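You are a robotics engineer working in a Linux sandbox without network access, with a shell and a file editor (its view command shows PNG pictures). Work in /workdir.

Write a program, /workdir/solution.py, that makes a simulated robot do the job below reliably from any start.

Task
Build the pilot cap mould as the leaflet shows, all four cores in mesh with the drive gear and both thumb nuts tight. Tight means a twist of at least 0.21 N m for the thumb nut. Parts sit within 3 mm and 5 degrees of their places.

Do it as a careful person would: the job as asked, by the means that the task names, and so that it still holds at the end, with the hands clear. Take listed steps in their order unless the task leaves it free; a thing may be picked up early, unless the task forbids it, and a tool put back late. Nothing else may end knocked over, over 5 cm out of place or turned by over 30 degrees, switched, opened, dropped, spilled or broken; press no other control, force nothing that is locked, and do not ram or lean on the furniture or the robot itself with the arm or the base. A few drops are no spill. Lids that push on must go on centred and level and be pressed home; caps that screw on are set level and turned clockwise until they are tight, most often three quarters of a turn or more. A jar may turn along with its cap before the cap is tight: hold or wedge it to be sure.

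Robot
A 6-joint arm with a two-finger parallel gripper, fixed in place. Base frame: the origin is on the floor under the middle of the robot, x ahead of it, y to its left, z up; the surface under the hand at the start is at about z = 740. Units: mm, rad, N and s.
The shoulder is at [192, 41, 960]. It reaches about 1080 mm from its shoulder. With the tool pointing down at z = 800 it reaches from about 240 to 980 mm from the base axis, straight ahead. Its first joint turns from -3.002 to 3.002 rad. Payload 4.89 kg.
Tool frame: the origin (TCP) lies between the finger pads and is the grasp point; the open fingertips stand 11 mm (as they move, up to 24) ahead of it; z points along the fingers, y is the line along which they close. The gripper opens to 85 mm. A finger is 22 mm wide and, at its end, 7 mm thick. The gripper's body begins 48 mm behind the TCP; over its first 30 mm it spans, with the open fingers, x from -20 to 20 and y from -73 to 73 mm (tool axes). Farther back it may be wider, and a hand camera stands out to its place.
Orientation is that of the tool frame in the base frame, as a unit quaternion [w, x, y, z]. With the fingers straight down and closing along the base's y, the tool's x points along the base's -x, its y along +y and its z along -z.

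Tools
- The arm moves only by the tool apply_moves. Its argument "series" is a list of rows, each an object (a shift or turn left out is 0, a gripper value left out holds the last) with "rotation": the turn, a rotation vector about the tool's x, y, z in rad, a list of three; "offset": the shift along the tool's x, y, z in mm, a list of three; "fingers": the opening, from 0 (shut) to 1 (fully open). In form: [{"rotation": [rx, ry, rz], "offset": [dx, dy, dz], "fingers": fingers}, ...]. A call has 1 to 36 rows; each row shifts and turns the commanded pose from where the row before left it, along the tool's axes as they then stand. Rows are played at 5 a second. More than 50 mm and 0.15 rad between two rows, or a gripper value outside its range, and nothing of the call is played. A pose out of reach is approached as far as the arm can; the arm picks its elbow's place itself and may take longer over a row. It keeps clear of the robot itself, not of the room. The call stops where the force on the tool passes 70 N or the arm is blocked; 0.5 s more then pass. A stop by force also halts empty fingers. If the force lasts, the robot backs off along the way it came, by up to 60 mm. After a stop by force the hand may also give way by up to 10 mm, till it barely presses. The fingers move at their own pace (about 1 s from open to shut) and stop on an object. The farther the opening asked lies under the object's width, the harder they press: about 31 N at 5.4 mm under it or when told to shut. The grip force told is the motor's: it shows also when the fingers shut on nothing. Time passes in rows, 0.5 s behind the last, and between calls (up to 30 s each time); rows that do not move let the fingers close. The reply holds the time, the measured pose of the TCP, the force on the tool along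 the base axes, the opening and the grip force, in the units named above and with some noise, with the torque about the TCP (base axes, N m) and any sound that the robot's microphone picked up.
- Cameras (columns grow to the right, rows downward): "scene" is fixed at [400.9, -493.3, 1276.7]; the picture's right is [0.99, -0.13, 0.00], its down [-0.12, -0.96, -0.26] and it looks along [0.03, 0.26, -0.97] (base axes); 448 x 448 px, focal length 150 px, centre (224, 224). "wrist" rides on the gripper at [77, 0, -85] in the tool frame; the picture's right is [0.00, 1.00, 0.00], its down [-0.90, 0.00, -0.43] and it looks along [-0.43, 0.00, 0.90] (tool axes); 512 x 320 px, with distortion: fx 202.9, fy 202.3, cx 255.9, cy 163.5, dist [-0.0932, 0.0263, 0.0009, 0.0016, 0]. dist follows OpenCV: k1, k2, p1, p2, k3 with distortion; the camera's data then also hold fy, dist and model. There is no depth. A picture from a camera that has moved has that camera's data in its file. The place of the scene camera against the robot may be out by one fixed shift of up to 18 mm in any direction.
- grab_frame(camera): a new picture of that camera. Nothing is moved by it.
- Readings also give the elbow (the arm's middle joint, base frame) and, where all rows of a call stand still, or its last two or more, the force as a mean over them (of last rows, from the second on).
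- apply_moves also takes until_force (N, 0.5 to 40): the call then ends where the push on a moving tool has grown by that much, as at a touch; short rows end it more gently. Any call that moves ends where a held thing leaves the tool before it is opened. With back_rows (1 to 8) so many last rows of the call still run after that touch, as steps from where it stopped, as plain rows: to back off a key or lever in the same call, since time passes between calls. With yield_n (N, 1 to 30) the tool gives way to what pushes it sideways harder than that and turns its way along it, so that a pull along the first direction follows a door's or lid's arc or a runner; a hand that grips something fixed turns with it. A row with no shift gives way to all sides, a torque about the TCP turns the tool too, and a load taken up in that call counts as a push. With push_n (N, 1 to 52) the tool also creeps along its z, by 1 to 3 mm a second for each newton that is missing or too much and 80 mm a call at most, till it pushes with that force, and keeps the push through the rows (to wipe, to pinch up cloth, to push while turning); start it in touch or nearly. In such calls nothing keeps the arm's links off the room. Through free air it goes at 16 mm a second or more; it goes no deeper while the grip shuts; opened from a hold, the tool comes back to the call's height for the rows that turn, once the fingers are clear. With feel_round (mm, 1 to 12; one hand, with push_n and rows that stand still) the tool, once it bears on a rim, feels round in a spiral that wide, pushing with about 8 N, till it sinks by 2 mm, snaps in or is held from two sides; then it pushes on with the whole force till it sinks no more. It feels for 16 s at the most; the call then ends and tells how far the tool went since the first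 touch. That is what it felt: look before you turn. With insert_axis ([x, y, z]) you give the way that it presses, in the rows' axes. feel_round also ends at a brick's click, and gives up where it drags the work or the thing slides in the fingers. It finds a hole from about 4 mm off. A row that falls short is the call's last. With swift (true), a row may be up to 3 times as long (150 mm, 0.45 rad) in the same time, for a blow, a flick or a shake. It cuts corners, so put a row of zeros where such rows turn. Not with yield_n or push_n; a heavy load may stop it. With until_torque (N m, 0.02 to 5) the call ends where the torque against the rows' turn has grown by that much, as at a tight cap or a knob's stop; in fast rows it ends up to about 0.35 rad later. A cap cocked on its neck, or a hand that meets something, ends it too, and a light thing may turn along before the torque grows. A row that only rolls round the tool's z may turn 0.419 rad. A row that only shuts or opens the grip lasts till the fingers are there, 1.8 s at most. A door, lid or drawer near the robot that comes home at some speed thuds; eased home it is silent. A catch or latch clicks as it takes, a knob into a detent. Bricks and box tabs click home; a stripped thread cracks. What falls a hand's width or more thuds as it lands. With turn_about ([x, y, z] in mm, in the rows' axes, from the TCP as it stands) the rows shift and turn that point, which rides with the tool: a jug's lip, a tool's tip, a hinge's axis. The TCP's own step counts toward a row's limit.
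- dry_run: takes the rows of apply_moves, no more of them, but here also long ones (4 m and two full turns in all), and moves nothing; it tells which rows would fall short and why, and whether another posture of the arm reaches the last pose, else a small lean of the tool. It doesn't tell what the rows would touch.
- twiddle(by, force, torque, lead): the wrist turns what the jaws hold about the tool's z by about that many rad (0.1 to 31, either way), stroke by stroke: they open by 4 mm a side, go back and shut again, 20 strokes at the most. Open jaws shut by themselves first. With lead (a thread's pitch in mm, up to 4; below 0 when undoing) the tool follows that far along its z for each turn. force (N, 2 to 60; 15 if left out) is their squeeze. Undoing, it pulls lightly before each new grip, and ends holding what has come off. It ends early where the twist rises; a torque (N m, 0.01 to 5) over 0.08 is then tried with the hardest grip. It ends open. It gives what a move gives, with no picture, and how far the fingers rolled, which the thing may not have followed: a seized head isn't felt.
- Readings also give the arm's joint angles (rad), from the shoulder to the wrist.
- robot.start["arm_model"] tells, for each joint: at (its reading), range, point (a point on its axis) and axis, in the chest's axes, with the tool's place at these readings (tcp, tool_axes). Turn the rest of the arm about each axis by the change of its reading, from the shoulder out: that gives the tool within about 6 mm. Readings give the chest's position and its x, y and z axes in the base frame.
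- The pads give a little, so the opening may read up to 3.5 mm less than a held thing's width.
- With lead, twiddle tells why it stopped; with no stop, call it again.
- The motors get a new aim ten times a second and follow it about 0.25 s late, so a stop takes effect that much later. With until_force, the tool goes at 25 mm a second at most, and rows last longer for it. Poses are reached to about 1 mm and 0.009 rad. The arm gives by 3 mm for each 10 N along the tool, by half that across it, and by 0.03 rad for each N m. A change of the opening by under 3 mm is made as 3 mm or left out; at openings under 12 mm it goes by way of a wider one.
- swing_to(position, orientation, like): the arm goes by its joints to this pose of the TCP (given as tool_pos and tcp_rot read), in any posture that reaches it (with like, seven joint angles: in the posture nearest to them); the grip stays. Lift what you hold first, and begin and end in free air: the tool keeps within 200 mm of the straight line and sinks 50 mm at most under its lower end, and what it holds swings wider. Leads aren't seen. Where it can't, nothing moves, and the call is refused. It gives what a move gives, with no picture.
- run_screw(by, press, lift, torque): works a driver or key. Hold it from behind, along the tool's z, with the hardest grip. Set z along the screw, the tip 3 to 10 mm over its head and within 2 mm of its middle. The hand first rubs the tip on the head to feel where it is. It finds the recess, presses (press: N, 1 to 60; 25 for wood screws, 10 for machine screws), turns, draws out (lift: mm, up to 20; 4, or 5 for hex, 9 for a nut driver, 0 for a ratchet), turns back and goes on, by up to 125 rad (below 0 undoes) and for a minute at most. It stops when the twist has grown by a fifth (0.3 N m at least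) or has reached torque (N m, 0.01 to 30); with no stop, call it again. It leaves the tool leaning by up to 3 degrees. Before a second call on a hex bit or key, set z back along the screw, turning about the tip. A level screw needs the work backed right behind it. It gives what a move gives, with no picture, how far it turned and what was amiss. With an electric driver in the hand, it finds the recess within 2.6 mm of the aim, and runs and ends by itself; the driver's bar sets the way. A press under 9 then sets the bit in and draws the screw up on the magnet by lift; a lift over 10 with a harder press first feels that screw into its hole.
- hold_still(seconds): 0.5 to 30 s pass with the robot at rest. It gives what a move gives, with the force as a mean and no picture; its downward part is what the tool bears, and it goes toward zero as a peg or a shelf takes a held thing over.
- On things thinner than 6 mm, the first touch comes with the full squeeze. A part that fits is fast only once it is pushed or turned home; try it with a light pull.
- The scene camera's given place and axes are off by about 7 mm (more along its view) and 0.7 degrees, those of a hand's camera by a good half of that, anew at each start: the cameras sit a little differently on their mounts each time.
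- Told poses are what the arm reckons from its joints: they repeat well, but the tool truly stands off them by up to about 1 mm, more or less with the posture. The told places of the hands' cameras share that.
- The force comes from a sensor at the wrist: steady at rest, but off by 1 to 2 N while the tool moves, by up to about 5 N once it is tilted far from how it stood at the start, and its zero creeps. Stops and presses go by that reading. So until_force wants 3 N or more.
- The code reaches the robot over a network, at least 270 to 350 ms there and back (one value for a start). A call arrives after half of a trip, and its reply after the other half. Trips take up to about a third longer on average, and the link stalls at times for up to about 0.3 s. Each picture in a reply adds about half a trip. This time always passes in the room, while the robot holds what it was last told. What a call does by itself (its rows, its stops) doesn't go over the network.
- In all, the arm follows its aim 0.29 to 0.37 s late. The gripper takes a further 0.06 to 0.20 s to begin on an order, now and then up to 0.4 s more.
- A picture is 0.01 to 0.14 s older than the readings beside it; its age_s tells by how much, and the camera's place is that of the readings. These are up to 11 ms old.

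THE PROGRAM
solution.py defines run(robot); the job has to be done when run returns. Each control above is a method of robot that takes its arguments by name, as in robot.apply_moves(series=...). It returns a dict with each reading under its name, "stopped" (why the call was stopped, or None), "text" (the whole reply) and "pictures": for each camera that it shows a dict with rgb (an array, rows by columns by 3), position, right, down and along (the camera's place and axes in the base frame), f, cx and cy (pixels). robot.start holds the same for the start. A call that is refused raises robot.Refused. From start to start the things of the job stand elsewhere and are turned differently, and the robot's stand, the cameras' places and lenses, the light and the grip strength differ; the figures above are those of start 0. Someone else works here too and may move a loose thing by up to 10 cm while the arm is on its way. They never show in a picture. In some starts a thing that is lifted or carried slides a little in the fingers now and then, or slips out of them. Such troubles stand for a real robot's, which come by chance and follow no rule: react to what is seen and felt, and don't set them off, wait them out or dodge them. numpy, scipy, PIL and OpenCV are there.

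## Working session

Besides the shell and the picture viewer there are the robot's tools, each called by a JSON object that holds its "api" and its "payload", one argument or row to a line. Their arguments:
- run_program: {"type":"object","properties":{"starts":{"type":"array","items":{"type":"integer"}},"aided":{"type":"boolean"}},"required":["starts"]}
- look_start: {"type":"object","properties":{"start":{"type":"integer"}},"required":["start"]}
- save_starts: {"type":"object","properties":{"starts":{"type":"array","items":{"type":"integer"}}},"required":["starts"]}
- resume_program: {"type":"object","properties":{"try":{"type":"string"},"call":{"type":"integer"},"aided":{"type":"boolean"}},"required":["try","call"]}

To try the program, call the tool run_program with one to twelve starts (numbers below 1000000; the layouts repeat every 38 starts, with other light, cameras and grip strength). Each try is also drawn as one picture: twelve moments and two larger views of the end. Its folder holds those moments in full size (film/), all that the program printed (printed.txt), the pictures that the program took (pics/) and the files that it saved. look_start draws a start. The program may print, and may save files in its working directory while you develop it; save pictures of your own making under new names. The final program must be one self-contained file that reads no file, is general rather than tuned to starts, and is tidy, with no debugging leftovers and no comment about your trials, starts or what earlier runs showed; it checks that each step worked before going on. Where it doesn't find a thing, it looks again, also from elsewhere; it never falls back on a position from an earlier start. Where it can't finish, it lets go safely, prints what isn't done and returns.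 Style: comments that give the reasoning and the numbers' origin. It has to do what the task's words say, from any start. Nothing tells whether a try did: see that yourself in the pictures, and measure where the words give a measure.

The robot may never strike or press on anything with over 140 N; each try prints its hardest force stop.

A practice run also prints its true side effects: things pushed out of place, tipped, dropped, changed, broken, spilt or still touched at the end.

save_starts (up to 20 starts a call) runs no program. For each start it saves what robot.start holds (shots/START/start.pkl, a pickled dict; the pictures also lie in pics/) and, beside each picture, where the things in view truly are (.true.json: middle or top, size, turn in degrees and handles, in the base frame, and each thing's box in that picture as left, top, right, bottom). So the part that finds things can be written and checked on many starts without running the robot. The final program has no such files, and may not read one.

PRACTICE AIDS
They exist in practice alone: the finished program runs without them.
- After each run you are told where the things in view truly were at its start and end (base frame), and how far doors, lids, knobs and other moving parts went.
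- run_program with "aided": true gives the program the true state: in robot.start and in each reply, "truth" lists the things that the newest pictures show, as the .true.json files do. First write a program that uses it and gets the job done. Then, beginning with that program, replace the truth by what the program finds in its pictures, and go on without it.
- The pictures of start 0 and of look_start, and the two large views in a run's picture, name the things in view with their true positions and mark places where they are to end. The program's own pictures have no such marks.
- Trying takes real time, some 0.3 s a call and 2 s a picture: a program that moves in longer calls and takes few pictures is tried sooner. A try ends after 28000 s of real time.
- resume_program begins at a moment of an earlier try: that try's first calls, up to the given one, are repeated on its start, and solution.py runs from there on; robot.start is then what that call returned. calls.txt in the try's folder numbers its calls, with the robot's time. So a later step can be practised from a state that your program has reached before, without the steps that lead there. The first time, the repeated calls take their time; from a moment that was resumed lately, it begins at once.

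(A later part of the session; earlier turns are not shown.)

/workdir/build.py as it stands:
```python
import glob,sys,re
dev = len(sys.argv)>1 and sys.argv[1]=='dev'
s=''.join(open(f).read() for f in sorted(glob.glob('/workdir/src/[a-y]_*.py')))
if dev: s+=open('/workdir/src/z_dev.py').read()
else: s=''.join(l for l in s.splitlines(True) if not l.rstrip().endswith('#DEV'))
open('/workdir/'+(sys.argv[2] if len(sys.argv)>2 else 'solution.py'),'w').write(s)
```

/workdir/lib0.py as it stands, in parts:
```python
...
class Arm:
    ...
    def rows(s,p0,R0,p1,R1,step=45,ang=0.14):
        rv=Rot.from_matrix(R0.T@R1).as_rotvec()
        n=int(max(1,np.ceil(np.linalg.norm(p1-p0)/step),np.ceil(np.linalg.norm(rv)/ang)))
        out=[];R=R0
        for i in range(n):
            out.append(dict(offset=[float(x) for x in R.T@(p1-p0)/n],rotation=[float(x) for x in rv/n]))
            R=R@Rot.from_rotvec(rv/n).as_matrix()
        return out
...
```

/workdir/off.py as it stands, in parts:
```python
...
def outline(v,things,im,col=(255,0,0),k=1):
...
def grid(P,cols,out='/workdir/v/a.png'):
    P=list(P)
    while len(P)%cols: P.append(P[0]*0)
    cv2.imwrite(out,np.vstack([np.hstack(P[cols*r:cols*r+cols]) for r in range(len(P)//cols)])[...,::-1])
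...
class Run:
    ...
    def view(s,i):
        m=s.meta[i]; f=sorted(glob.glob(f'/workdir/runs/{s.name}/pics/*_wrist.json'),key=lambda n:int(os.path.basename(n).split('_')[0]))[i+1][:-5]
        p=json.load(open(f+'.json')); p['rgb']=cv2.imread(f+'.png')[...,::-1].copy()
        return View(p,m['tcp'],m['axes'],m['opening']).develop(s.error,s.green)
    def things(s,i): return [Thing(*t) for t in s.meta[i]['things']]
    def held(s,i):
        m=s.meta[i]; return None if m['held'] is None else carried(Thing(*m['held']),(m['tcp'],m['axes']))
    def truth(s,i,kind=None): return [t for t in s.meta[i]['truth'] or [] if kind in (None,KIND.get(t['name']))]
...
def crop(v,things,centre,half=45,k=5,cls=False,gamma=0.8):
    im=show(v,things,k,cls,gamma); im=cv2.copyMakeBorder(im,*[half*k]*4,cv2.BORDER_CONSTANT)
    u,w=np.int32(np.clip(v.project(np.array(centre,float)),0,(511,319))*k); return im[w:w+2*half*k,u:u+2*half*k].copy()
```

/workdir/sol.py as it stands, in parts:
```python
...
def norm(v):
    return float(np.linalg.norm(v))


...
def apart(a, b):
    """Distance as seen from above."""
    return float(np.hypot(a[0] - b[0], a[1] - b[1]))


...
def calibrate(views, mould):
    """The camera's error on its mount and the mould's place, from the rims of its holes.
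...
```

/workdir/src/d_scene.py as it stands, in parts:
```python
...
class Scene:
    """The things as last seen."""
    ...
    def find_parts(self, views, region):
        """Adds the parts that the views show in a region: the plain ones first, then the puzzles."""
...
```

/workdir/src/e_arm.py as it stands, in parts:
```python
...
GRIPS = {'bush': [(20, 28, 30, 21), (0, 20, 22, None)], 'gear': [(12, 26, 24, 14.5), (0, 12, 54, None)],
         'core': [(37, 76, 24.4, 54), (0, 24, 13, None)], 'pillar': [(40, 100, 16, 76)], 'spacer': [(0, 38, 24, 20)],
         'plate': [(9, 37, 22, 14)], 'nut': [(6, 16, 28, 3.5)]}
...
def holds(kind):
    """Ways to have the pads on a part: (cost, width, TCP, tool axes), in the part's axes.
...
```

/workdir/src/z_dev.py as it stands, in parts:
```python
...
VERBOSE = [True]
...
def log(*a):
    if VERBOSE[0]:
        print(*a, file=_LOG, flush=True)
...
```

```bash
cd /workdir; for s in 2 27 29 31 37; do echo == $s; grep -B7 "^DROPPED" runs/014_start$s/log.txt | grep -v "route" | cut -c1-150 | sed 's/stopped in row//' | tail -n +2 | head -16; done
```

```text
== 2
   at 269.5 [451.1, 12.8, 784.9] 0.1 F [-0.4, -0.3, 0.8] Tz 0.01 w 52.6 0.1 
   at 271.8 [451.1, 12.8, 785.1] 0.1 F [-0.42, -0.57, 1.11] Tz 0.01 w 29.5 22.7 
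   pic 40 call 136 held ERR [ 0.8 -0.1  0. ] t0
   at 274.3 [450.9, 13.1, 829.9] 0.1 F [-0.2, -0.3, -0.9] Tz 0.0 w 29.5 23.1 
   NOTE ['heard: thud']
   at 276.1 [450.4, 13.1, 912.8] 0.1 F [-0.8, -0.5, 0.1] Tz -0.02 w 0.0 8.9  5: the held thing left the tool; the commanded pose is now 
DROPPED bush [451.  13. 882.] t: 276.1
== 27
   pic 27 call 57 
   last look [ 0.6 -1.2  0. ] 0.59 0.62 1221 ERR [ 0.9 -1.1  0. ] t0
   at 124.1 [594.5, -156.1, 785.7] -60.0 F [-0.3, -0.1, 0.3] Tz -0.02 w 52.5 0.0 
   at 126.2 [594.5, -156.1, 785.8] -60.0 F [-0.4, -0.1, 0.43] Tz -0.02 w 30.0 33.3 
   pic 28 call 60 held ERR [-0.2  0.4 -0. ] t0
   at 128.7 [594.5, -156.3, 830.7] -60.0 F [0.0, 0.1, -0.6] Tz -0.01 w 0.0 8.6  5: the held thing left the tool; the commanded pose is n
DROPPED bush [ 595. -157.  799.] t: 128.7
--
   at 157.8 [769.9, -228.8, 829.9] -30.0 F [-0.2, 0.3, 0.1] Tz -0.01 w 52.5 0.1 
   pic 34 call 76 
   last look [ 0.1 -0.4  0. ] 0.87 0.87 1230 ERR [0.7 0.5 0. ] t0
   at 161.4 [769.3, -228.9, 784.7] -30.0 F [-0.5, 0.0, -0.2] Tz -0.01 w 52.5 0.0 
   at 163.5 [769.3, -228.9, 784.7] -30.0 F [-0.49, -0.06, 0.01] Tz 0.0 w 29.6 32.6 
   pic 35 call 79 held ERR [-0.4 -0.1  0. ] t0
   at 165.7 [769.5, -229.1, 830.3] -30.0 F [-0.2, 0.2, -0.3] Tz -0.03 w 0.0 9.6  5: the held thing left the tool; the commanded pose is 
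DROPPED bush [ 770. -229.  800.] t: 165.7
== 29
   pic 77 call 268 
   last look [-0.1  1.   0. ] 0.71 0.74 2894 ERR [ 1.2  0.2 -0.6] t101
   at 573.8 [741.3, -215.6, 768.6] 18.7 F [1.1, 2.6, 0.8] Tz 0.14 w 46.4 0.0 
   at 576.0 [741.3, -215.5, 768.8] 18.7 F [1.19, 2.69, 0.92] Tz 0.11 w 23.6 31.4 
   pic 78 call 271 held ERR [ 1.2  0.5 -0.6] t101
   at 578.9 [741.3, -215.8, 814.0] 18.7 F [0.9, 2.5, 0.2] Tz 0.11 w 0.0 16.5  5: the held thing left the tool; the commanded pose is now
DROPPED core [ 719. -223.  804.] t: 578.9
--
   at 914.4 [650.1, -118.5, 891.8] -9.9 F [-0.7, 0.5, 0.6] Tz -0.01 w 38.3 0.1 
   pic 122 call 423 
   last look [-0.5  0.9  0. ] 0.55 0.6 363 ERR [0.5 0.2 0. ] t0
   at 918.3 [650.6, -118.7, 847.3] -9.9 F [-0.5, 0.6, 0.6] Tz 0.0 w 38.3 0.0 
   at 920.5 [650.6, -118.7, 847.3] -9.9 F [-0.48, 0.57, 0.73] Tz -0.01 w 15.7 30.5 
   pic 123 call 426 held ERR [ 1.  -0.5  0.1] t1
   at 923.3 [649.9, -118.6, 892.2] -9.9 F [-0.7, 0.3, 0.3] Tz -0.03 w 0.0 22.7  5: the held thing left the tool; the commanded pose is n
DROPPED pillar [ 650. -118.  841.] t: 923.3
== 31
   pic 51 call 150 
   last look [-0. -0.  0.] 0.86 0.86 2647 ERR [-0.5 -0.9  0. ] t0
   at 314.6 [749.7, -435.0, 778.4] -30.0 F [0.0, 0.0, 0.5] Tz -0.02 w 45.9 0.0 
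   at 316.7 [749.7, -435.0, 778.7] -30.0 F [0.08, 0.46, 0.87] Tz -0.03 w 23.7 33.8 
   pic 52 call 153 held ERR [ 0.1 -0.7  0. ] t0
   at 319.1 [749.0, -434.1, 823.9] -30.0 F [-0.3, 0.3, 0.5] Tz -0.04 w 0.0 27.6  5: the held thing left the tool; the commanded pose is 
DROPPED gear [ 748. -434.  798.] t: 319.1
--
   at 469.3 [341.6, -379.3, 818.1] 70.0 F [-0.3, -0.02, 0.42] Tz -0.01 w 24.1 33.4 
   pic 73 call 227 held ERR [-0.5 -0.3  0.1] t1
   at 471.7 [341.7, -378.8, 862.8] 70.0 F [-0.3, 0.4, -2.1] Tz -0.01 w 24.1 33.8 
   at 473.6 [341.5, -378.6, 946.0] 70.0 F [-0.7, -0.2, -2.4] Tz -0.02 w 24.1 34.0 
   NOTE ['heard: thud']
   at 476.2 [465.8, -389.6, 945.6] 8.7 F [-0.6, 0.3, 0.9] Tz -0.02 w 0.0 26.4  8: the held thing left the tool; the commanded pose is no
DROPPED core [ 466. -390.  908.] t: 476.2
== 37
   last look [ 0.2 -0.8  0. ] 0.81 0.83 1293 ERR [ 0.6 -1.5  0. ] t0
   at 293.3 [771.0, 94.4, 785.0] -70.2 F [-0.4, -0.1, -0.6] Tz 0.01 w 52.4 0.0 
   at 295.5 [771.0, 94.4, 785.1] -69.8 F [-0.69, -0.26, -0.11] Tz 0.01 w 28.8 35.6 
   pic 51 call 144 held ERR [ 0.9 -1.5 -0. ] t0
   at 298.1 [770.2, 94.3, 830.4] -69.8 F [-0.4, 0.4, -1.6] Tz -0.01 w 28.8 34.4 
   at 299.8 [770.2, 94.3, 912.6] -69.8 F [-0.6, 0.3, -0.8] Tz -0.01 w 0.0 26.0  5: the held thing left the tool; the commanded pose is n
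DROPPED bush [770.  94. 881.] t: 299.8
```

```bash
cd /workdir; dmesg 2>/dev/null | tail -3; awk '/^DROPPED/{f=1} f' runs/014_start2/log.txt | grep -v "^   at\|route" | cut -c1-150 | sed -n '20,32p'; echo; grep -B16 -m2 "missed" runs/014_start27/log.txt | grep -v "route" | cut -c1-150 | tail -14; python3 - <<'EOF'
from off import *
r=Run('014_start2'); P=[]
for i in (41,42,43):
    v=r.view(i); print(r.truth(i,'bush')[:1]); P+= [crop(v,[],(440,-14,754),40,4),crop(v,[],(440,-14,754),40,4,cls=True)]
r=Run('014_start27'); n=len(r.meta)
for i in (n-3,n-2,n-1):
    v=r.view(i); t=min([t for t in r.things(i) if t.kind=='bush'],key=lambda t:apart(t.foot,v.tcp)); print([t for t in r.truth(i,'bush') if apart(t['centre'],v.tcp)<80]); P+= [crop(v,[t],t.middle,40,4),crop(v,[],t.middle,40,4,cls=True)]
grid(P,6)
EOF
```

```text
   free core 4.6 [-0.1 -0.1  1. ] 0.018 False
   refit core [537.9 156.8 780. ] tilt 0.0 by [0.1 0.7 0. ] sup 0.7 area 2243 ERR [0.9 0.8 0. ] t0
   free bush 3.9 [-1.1 -0.4  2.3] 0.023 False
   refit bush [548.8  65.3 754. ] tilt 0.0 by [0.4 0.4 0. ] sup 0.79 area 1578 ERR [1.8 0.3 0. ] t0
plain [438. -14. 752.] nut [441. -14. 740.] 0.69 0.8 0.36 True False
plain [429. -14. 788.] core [439. -13. 740.] -0.52 1.72 0.67 False True
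explain [429. -14. 788.] pillar [459. -26. 740.] 0.0 20 -0.58 1421 1.08
   pic 44 call 149 
   pic 45 call 151 
   pic 46 call 153 
   pic 47 call 155 
   pic 48 call 157 
   pic 49 call 159 

plain [588. -62. 820.] core [586. -60. 740.] -0.2 2.32 0.38 False True
plain [ 708. -230.  820.] core [ 751. -216.  740.] -0.38 1.53 0.59 False True
plain [591. -23. 846.] bush [648. -16. 740.] -0.06 3.02 1.07 False False
explain [555. -44. 788.] pillar [558. -44. 740.] 0.0 20 0.62 234 0.45
explain [ 708. -230.  820.] pillar [ 720. -238.  740.] 0.0 20 -0.29 375 0.82
explain [591. -23. 846.] pillar [572.  -9. 740.] 0.0 20 0.12 283 0.18
pick bush cost 8 w 30 52 swing 0.0 ERR [-1.9 -0.6 -7.2] t180
   at 270.6 [666.8, -122.3, 914.4] 70.2 F [-0.4, 0.0, 0.5] Tz -0.01 w 52.5 0.0 
   at 275.5 [666.8, -121.2, 822.2] 70.2 F [-0.3, 0.6, 0.2] Tz 0.0 w 52.5 0.0 
   pic 50 call 128 
   last look [ 0.3 -0.6  0. ] 0.47 0.47 1167 ERR [-1.5 -1.3 -7.2] t180
   at 279.1 [666.6, -120.5, 776.6] 70.2 F [-0.7, 0.2, 0.2] Tz -0.01 w 52.5 0.2 
   at 281.5 [666.7, -120.7, 777.8] 70.2 F [-0.49, 0.05, 1.99] Tz -0.04 w 21.8 32.7 
   missed
[{'name': 'bronze bush', 'centre': [440.0, -14.0, 754.0], 'size': [30.0, 30.0, 28.0], 'yaw': -11.0, 'tilt': 77, 'foot_top_z': [730.0, 777.0]}]
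[{'name': 'bronze bush', 'centre': [440.0, -14.0, 754.0], 'size': [30.0, 30.0, 28.0], 'yaw': -11.0, 'tilt': 77, 'foot_top_z': [730.0, 777.0]}]
[{'name': 'bronze bush', 'centre': [440.0, -14.0, 754.0], 'size': [30.0, 30.0, 28.0], 'yaw': -11.0, 'tilt': 77, 'foot_top_z': [730.0, 777.0]}]
[{'name': 'bronze bush', 'centre': [759.0, -282.0, 754.0], 'size': [30.0, 30.0, 28.0], 'yaw': -35.0, 'tilt': 180, 'foot_top_z': [740.0, 768.0]}]
[{'name': 'bronze bush', 'centre': [759.0, -282.0, 754.0], 'size': [30.0, 30.0, 28.0], 'yaw': -35.0, 'tilt': 180, 'foot_top_z': [740.0, 768.0]}]
[{'name': 'bronze bush', 'centre': [759.0, -282.0, 754.0], 'size': [30.0, 30.0, 28.0], 'yaw': -35.0, 'tilt': 180, 'foot_top_z': [740.0, 768.0]}]
```

View /workdir/v/a.png

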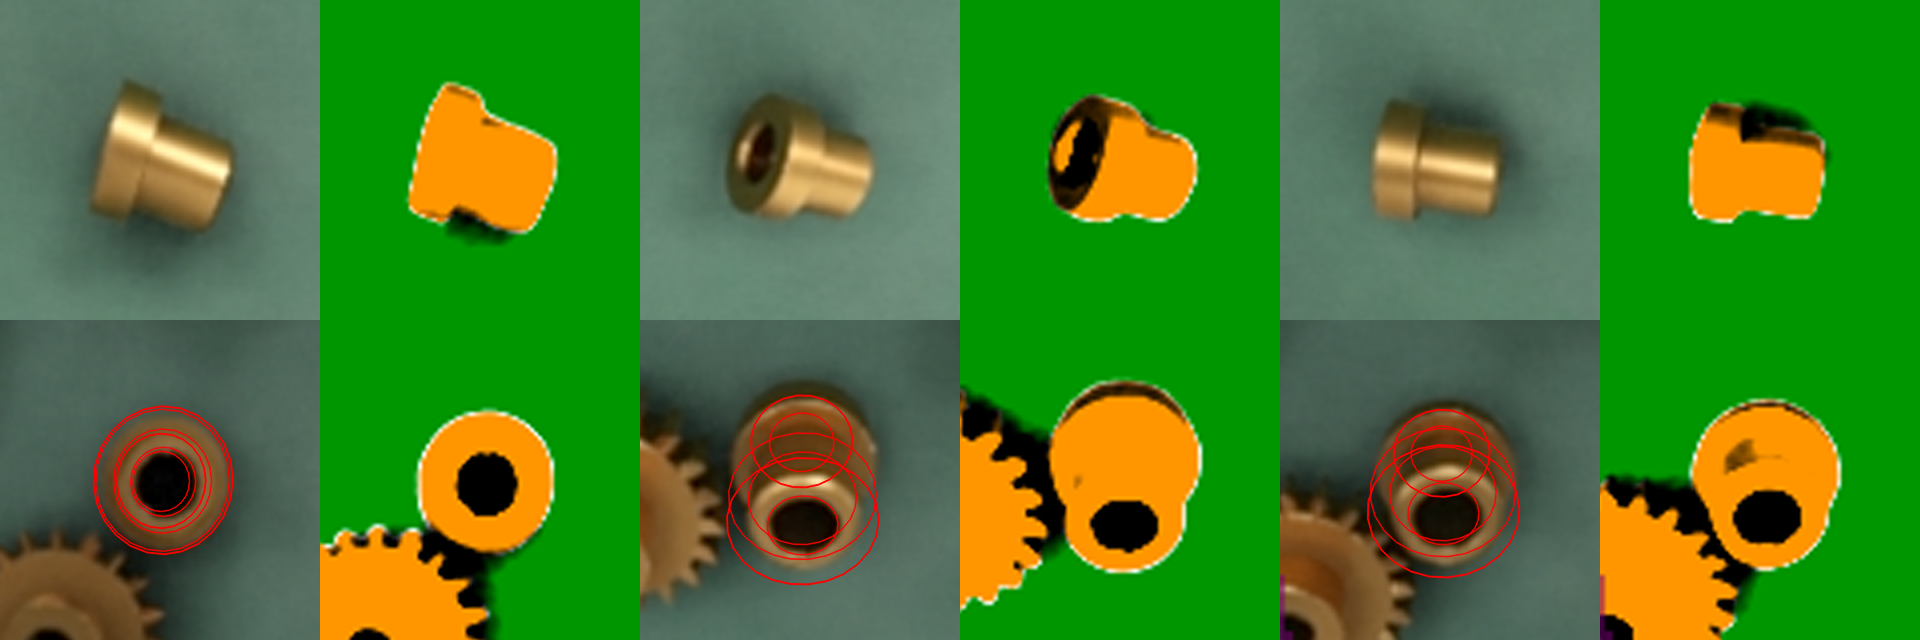

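```bash
cd /workdir; cat > ins.py <<'EOF'
import sys,re
# insertions that were not clean
for run in sys.argv[1:]:
    cur=None
    def flush():
        if cur and (SHOW(cur)): print(run[4:],' | '.join(cur))
    def SHOW(c):
        s=' '.join(c); big=any(max(map(abs,map(float,m.split())))>2.6 for m in re.findall(r'H\[([^\]]*)\]',s))
        return 'INJ' not in s and ('L' in [x[0] for x in c]) and (c[-1]=='put' or c[-1]=='end' or big or s.count(' ~')>1)
    for l in open(f'/workdir/runs/{run}/log.txt'):
        w=l.split()
        if l.startswith('pick'): cur=[w[1]+'/'+w[w.index('swing')+1]]
        elif cur is None: continue
        elif 'held ERR' in l: cur.append('H'+re.sub(' +',' ',l.split('held ERR ')[1].strip()))
        elif l.startswith('   plate in hand'): cur.append('fit'+re.sub(' +',' ',l[17:].strip()))
        elif l.startswith('   lowered'): cur.append('L'+re.sub(' +',' ',' '.join(w[2:])))
        elif l.startswith('   nut touches'): cur.append('L'+' '.join(w[2:]))
        elif l.startswith('   pushed'): cur.append('~'+' '.join(w[1:]))
        elif l.startswith('INJECT'): cur.append('INJ')
        elif l.startswith('put down'): cur.append('put'); flush(); cur=None
        elif l.startswith('seated'): cur.append('ok'); flush(); cur=None
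        elif l.startswith('cpu'): cur.append('end'); flush()
EOF
python3 ins.py $(cd runs; ls -d 014*) | cut -c1-420; echo; grep -h "^   lowered bush" runs/014*/log.txt | grep "(0, 0)" | awk '{print $5}' | tr '\n' ' '; echo; awk '/^INJECT/{f=1} /^put/{if(f)exit} f' runs/014_start14/log.txt | grep "lowered\|pushed\|held" | cut -c1-80 | head -12
```

```text
start13 plate/0.0 | H[-0.1 -0.5 1.2] t7 | H[-1.1 0.2 0.4] t0 | fit[ 0.3 -1.2 0.7] [ 0.42 -0.7 0.19] 0.77 ERR [-0.9 -1. 1.1] t0 | H[-0.8 -1.2 2.1] t1 | L(0, 0) 1.6 [ 0.3 -0.6] | ~1.6 [-0. -0.7] [ 0.9 -1.7 -9.7] | end
start19 plate/37.0 | H[-0.5 0.2 1.3] t0 | H[ 0.2 -0.1 0.7] t0 | fit[-1.1 -1. 1.3] [-0.19 -1.28 -0.67] 0.76 ERR [-0.9 -1.1 2. ] t0 | H[-1.7 -1.8 2.4] t1 | L(0, 0) 2.1 [ 0.1 -0.7] | ~1.9 [ 0.1 -0.6] [ 6. 3. -5.2] | put
start29 pillar/0.0 | H[1.1 0. 0.1] t0 | H[ 0.2 -0.3 0.4] t0 | L(0, 0) 20.2 [-0.7 0.3] | ~3.5 [-0.4 0.1] [ 2.4 -0.9 -7.3] | L(0, 0) 3.5 [-0.7 -0.2] | ~3.5 [-0.8 -0. ] [ 1.4 -1.7 -13.6] | put
start31 core/0.0 | H[ 0.3 -0.6 0.1] t0 | H[ 0.3 -0.1 1.8] t0 | L(0, 0) 2.2 [-0. 0.4] | ~2.1 [-0.3 0.4] [ 1.5 0.5 -10.3] | put
start31 pillar/0.0 | H[-0.7 -0.9 0. ] t0 | H[ 0.3 -0.7 1.7] t0 | L(0, 0) 1.8 [-0.8 0.3] | ~1.7 [-1.4 0.6] [ 0.9 -0.2 -12. ] | put
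start31 plate/29.0 | H[-0.5 0.4 2.6] t0 | H[ 0.5 -0. 2.1] t0 | fit[-1.2 -2.1 -0.9] [ 1.09 -0.62 -0.14] 0.75 ERR [-0.6 -2.1 1.2] t0 | H[ 0. -3. 0.4] t1 | L(0, 0) 0.8 [-0.3 -1.5] | ok
start9 plate/29.0 | H[0.6 1.1 2.6] t7 | H[-0. 0.7 1.5] t0 | fit[-0.8 -0.8 0.9] [-1.49 -1.62 -0.73] 0.75 ERR [-0.9 -0.1 2.4] t0 | H[-0.6 -0.3 2.8] t2 | L(0, 0) 3.0 [1. 0.1] | ~2.7 [0.4 0.5] [ 3.6 -3.4 -7.4] | put
start9 nut/0.0 | H[2.7 0.1 0.1] t0 | H[ 1.8 -0.4 0.4] t0 | L[ 0.7 -0.1 7.3] | ok

17.1 0.0 19.1 17.2 0.1 16.9 -0.0 17.6 0.2 0.0 18.7 0.5 0.1 18.8 17.3 0.1 17.9 0.2 17.1 -0.2 18.1 17.4 0.1 17.3 0.4 18.1 0.1 16.1 -0.1 17.9 16.8 -0.2 0.1 18.9 0.2 16.3 -0.3 16.8 -0.1 19.0 17.1 0.3 17.4 0.3 -0.1 18.1 1.3 18.9 17.1 -0.0 17.4 0.3 17.1 -0.2 18.5 -0.0 0.3 17.4 -0.0 17.3 -0.3 17.5 0.1 0.1 20.9 16.5 3.1 0.3 0.5 18.9 17.2 0.3 17.9 0.3 
   lowered bush (0, 0) 18.7 [ 1.7 -0.2]
   pushed 18.6 [ 0.6 -0.3] [-0.9  1.  -5.6]
   lowered bush (1.8, 0) 18.6 [ 4.4 -0.3]
   pushed 18.5 [ 4.4 -0.2] [-0.1  1.3 -5.5]
   lowered bush (-1.8, 0) 18.4 [ 1.1 -0.2]
   pushed 17.7 [-0.2 -0.3] [-0.7 -0.  -6.4]
   lowered bush (-1.8, 0) 17.7 [-0.2 -0.3]
   pushed 17.7 [-0.2 -0.2] [-0.8 -0.2 -6.4]
   lowered bush (0, 2) 18.7 [ 3.2 -1.3]
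   pushed 18.4 [ 2.6 -1.1] [-0.8  2.1 -5.4]
   lowered bush (0, -2) 18.0 [2.5 1.4]
   pushed 17.9 [1.6 1. ] [-1.   0.3 -5.5]
```

```bash
cd /workdir; cat > t9.py <<'EOF'
from off import *
import collections
sol.VERBOSE[0]=False
A=collections.defaultdict(list)
for name in sorted(os.path.basename(p) for p in glob.glob('runs/%s*'%sys.argv[1])):
    if not os.path.exists(f'runs/{name}/meta.pkl'): continue
    r=Run(name); rows=[]; M=[]; y=[]
    mould=r.things(len(r.meta)-1)[0]; me=(mould.foot-np.round((mould.foot-(15,0,0))/50)*50-(15,0,0))[:2]
    for i,m in enumerate(r.meta):
        h=r.held(i)
        if h is None or h.kind=='plate' or h.tilt>0.02 or m['axes'][2,2]>-0.999: continue
        T=[t for t in r.truth(i,h.kind) if norm(np.array(t['centre'])-h.middle)<8 and t['tilt']<3]
        if not T: continue
        e=(h.middle-T[0]['centre'])
        if r.meta[i-1]['held'] is None: rows.append(e@m['axes']); A[h.kind].append((e@m['axes'])[0]); 
        elif apart(h.foot,mould.foot)<110: M.append(np.r_[((e-np.r_[me,0])@m['axes'])[:2],e[2]]); A['at '+h.kind].append(M[-1][0])
    print(name[4:],'mould err',me.round(1),'at pick',np.mean(rows,0).round(1),np.std(rows,0).round(1),'rel. to mould',np.mean(M,0).round(1),np.std(M,0).round(1),'cam',r.error.round(1))
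for k,v in A.items(): print(k,len(v),np.mean(v).round(2),np.std(v).round(2),end='; ')
EOF
python3 t9.py 014
```

```text
start13 mould err [-0.7 -0.2] at pick [-0.  -0.1 -0. ] [0.7 0.2 0.1] rel. to mould [-0.3  0.1  0.2] [0.6 0.6 0.3] cam [-5.2  4.2  1.7  4.4 -2.9  1.7]
start14 mould err [-0.  -0.5] at pick [-0.4 -0.2 -0.1] [0.7 0.4 0.1] rel. to mould [ 0.  -0.1  0. ] [0.5 0.4 0.5] cam [  1.2   1.4 -13.6   5.    6.   -3. ]
start17 mould err [-0.6  0.8] at pick [ 0.2  0.2 -0.1] [0.4 0.5 0.1] rel. to mould [-0.4  0.2  0.2] [0.5 0.3 0.5] cam [-2.3  0.4 -0.8  6.5  0.2  5.3]
start19 mould err [ 0.5 -0.2] at pick [-0.8  0.1 -0. ] [0.4 0.4 0. ] rel. to mould [-0.2 -0.  -0.1] [0.5 0.3 0.4] cam [-2.  -1.7  0.3  2.2 -3.6 -3.9]
start2 mould err [-0.   0.1] at pick [-0.4 -0.2  0. ] [0.4 0.2 0. ] rel. to mould [-0.6 -0.4  0.2] [0.5 0.2 0.3] cam [ 0.7  2.4 -0.5 -4.1  0.4 -1.6]
start21 mould err [-0.9  1.1] at pick [ 0.6  0.1 -0.1] [0.8 0.3 0.1] rel. to mould [-0.7  0.3  0.1] [0.6 0.5 0.4] cam [-2.1  1.   5.4  0.1  2.7 -5. ]
start27 mould err [0.1 0.8] at pick [ 0.1 -0.2 -0. ] [0.5 0.1 0. ] rel. to mould [-0.8 -1.4 -0.2] [0. 0. 0.] cam [-4.2 -3.6  4.1 11.1 -0.6  5.2]
start29 mould err [0.9 0. ] at pick [-0.7  0.  -0.1] [0.7 0.4 0. ] rel. to mould [ 0.1 -0.7  0.1] [0.8 0.3 0.7] cam [ 0.1  3.9  1.9 -6.7 -5.4  2.9]
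start31 mould err [-0.6 -0.2] at pick [-0.3 -0.2 -0. ] [0.4 0.3 0. ] rel. to mould [-0.5  0.5  0.2] [0.4 0.3 0.7] cam [ 2.5  1.1 -5.6 -0.5  0.1 -1. ]
start37 mould err [ 0.2 -0.7] at pick [-0.9 -0.1 -0.1] [0.8 0.3 0.1] rel. to mould [-0.2  0.1  0.1] [0.7 0.6 0.4] cam [-0.2 -1.9  8.1 -7.5 -4.6 -1.4]
start9 mould err [1.3 0.1] at pick [-0.8  0.6 -0.1] [0.9 0.6 0.1] rel. to mould [ 0.  -0.1  0.3] [0.6 0.4 0.4] cam [ 0.7 -1.1 -1.9  0.  -6.8 -2.5]
bush 48 -0.35 0.67; at bush 44 -0.33 0.52; gear 10 -0.39 0.8; at gear 9 -0.41 0.38; core 38 -0.18 0.84; at core 37 -0.16 0.69; pillar 21 -0.41 0.73; at pillar 20 -0.33 0.62; spacer 18 -0.27 0.64; at spacer 18 -0.05 0.73; nut 16 -0.71 1.01; at nut 16 -0.39 0.69; 
```

```bash
cd /workdir; tail -22 runs/014_start13/log.txt | cut -c1-175; grep -B3 -A3 "no route" runs/014_start9/log.txt | cut -c1-150 | head -9; grep -h "twiddle" runs/014*/log.txt | grep stopped | awk '{print $2}' | tr '\n' ' '; grep -h "nut touches" runs/014*/log.txt | awk '{print $NF}' | tr '\n' ' '
```

```text
   at 956.9 [557.8, 246.9, 898.5] 10.4 F [0.6, -1.7, -6.0] Tz 0.01 w 22.1 40.0 
   route 2
   at 958.5 [581.9, 318.3, 898.1] 20.5 F [0.1, -1.3, -6.0] Tz 0.02 w 22.1 39.4 
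   route 2
   at 960.1 [581.7, 245.6, 898.7] 10.4 F [0.2, -0.4, -5.9] Tz 0.04 w 22.1 39.8 
   route 3
   at 962.0 [581.5, 149.9, 898.8] 0.5 F [0.4, -0.6, -6.0] Tz 0.04 w 22.1 39.6 
   route 4
   at 964.1 [605.8, 294.8, 897.8] 20.0 F [0.7, -1.4, -5.7] Tz 0.02 w 22.1 39.6 
   route 3
   at 965.9 [605.4, 198.4, 898.5] 10.3 F [0.2, -0.8, -5.8] Tz 0.02 w 22.1 39.9 
   route 4
   at 967.9 [557.8, 78.3, 899.3] -9.4 F [0.8, -1.1, -5.9] Tz 0.03 w 22.1 39.7 
   route 6
   at 970.3 [629.8, 294.4, 897.7] 10.2 F [0.6, -1.5, -6.0] Tz 0.04 w 22.1 39.5 
   route 2
   at 972.0 [629.7, 246.3, 898.0] 10.1 F [0.5, -1.0, -5.8] Tz 0.02 w 22.1 39.9 
   at 980.1 [628.0, 246.4, 826.4] 10.1 F [0.2, -1.1, -5.6] Tz 0.01 w 22.1 39.8 
   at 982.1 [628.2, 245.4, 826.3] 10.6 F [0.21, -0.79, -1.06] Tz 0.03 w 32.3 0.0 
   at 984.0 [627.9, 246.0, 891.5] 10.6 F [0.33, -0.92, -0.11] Tz 0.02 w 32.3 0.0 
   at 985.5 [591.2, 230.2, 951.4] 10.6 F [1.0, -0.9, -0.5] Tz 0.02 w 32.3 0.0 
cpu 62
   pic 41 call 134 
seated bush True support 0.5 671 ERR [0.3 1.1 0. ] t0
inspect bush [963. -42. 754.]
   no route
   route 17
   at 287.9 [900.6, 44.2, 883.4] -2.9 F [-1.0, 0.4, -0.1] Tz -0.07 w 85.0 0.1 
   pic 42 call 136 
--
   pic 51 call 174 
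38.065999999999995 38.065999999999995 41.26 37.665 38.083999999999996 38.083999999999996 37.629999999999995 38.065999999999995 37.577999999999996 38.013999999999996 37.943999999999996 37.665 38.065999999999995 38.065999999999995 38.101 38.013999999999996 7.4] 7.5] 7.5] 7.4] 7.6] 7.1] 7.6] 7.3] 7.5] 7.4] 7.6] 7.5] 7.6] 6.8] 7.3] 7.1] 
```

```bash
cd /workdir; python3 - <<'EOF'
from off import *
import resource
sol.VERBOSE[0]=False
rss=lambda:resource.getrusage(resource.RUSAGE_SELF).ru_maxrss//1024
print('base',rss())
r=Run('011_start0'); P=[]
for i in (92,93,95,97):
    v=r.view(i); T=[t for t in r.truth(i,'pillar') if t['tilt']>45]; print(T[:1])
    P.append(crop(v,[],T[0]['centre'],80,3))
grid(P,4)
print('pics',rss()); V=[r.view(i) for i in range(25)]; print('views',rss())
sc=Scene(r.things(30)[0]); e=calibrate(V,sc.mould); print('cal',rss()); sc.outline(V[:18]); print('outline',rss()); sc.find_parts(V[:18],sc.table); print('parts',rss())
for k in GRIPS: holds(k)
print('holds',rss())
EOF
```

```text
base 89
[{'name': 'guide pillar', 'centre': [523.0, 230.0, 748.0], 'size': [16.0, 16.0, 100.0], 'yaw': -75.0, 'tilt': 90, 'foot_top_z': [737.0, 759.0]}]
[{'name': 'guide pillar', 'centre': [523.0, 230.0, 748.0], 'size': [16.0, 16.0, 100.0], 'yaw': -75.0, 'tilt': 90, 'foot_top_z': [737.0, 759.0]}]
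[{'name': 'guide pillar', 'centre': [523.0, 230.0, 748.0], 'size': [16.0, 16.0, 100.0], 'yaw': -75.0, 'tilt': 90, 'foot_top_z': [737.0, 759.0]}]
[{'name': 'guide pillar', 'centre': [485.0, 221.0, 748.0], 'size': [16.0, 16.0, 100.0], 'yaw': 152.0, 'tilt': 90, 'foot_top_z': [738.0, 758.0]}]
pics 131
views 222
cal 224
outline 283
parts 804
holds 804
```

View /workdir/v/a.png

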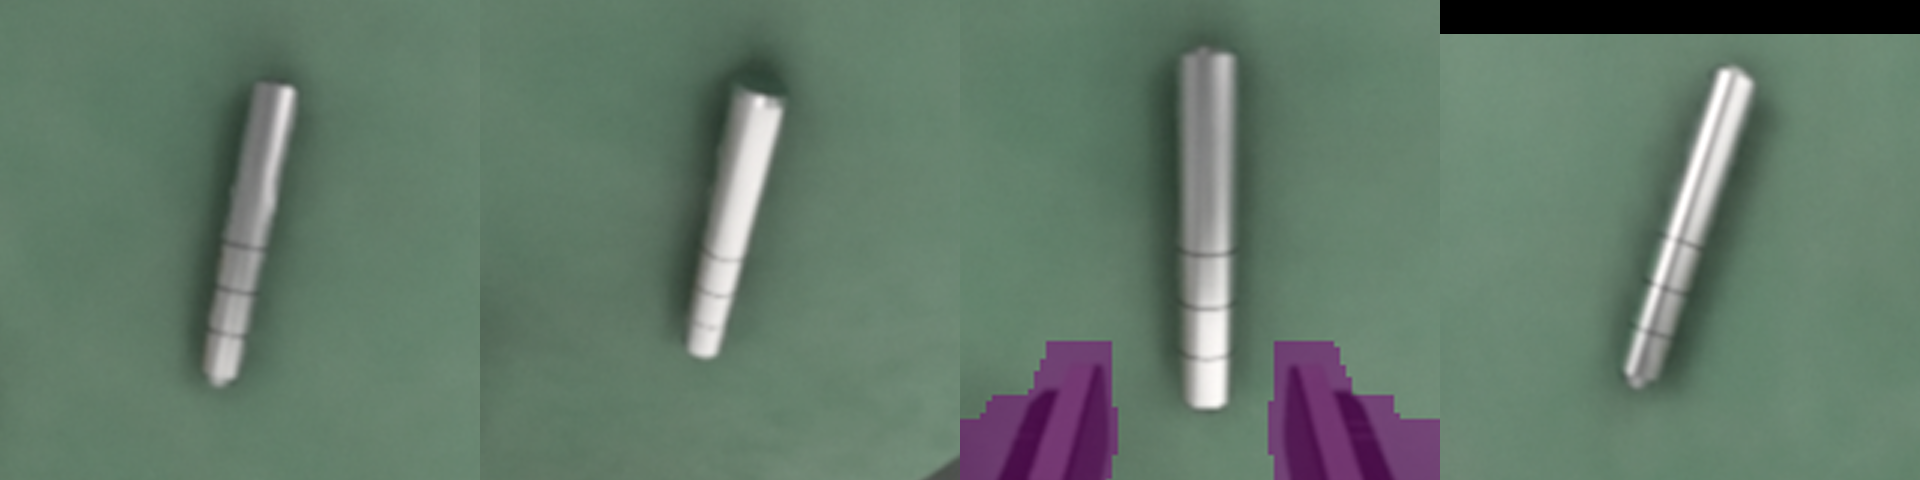

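```bash
cd /workdir && wc -l src/*.py
```

```text
   63 src/a_base.py
  229 src/b_models.py
  325 src/c_sight.py
  230 src/d_scene.py
  393 src/e_arm.py
  404 src/f_job.py
   52 src/z_dev.py
 1696 total
```

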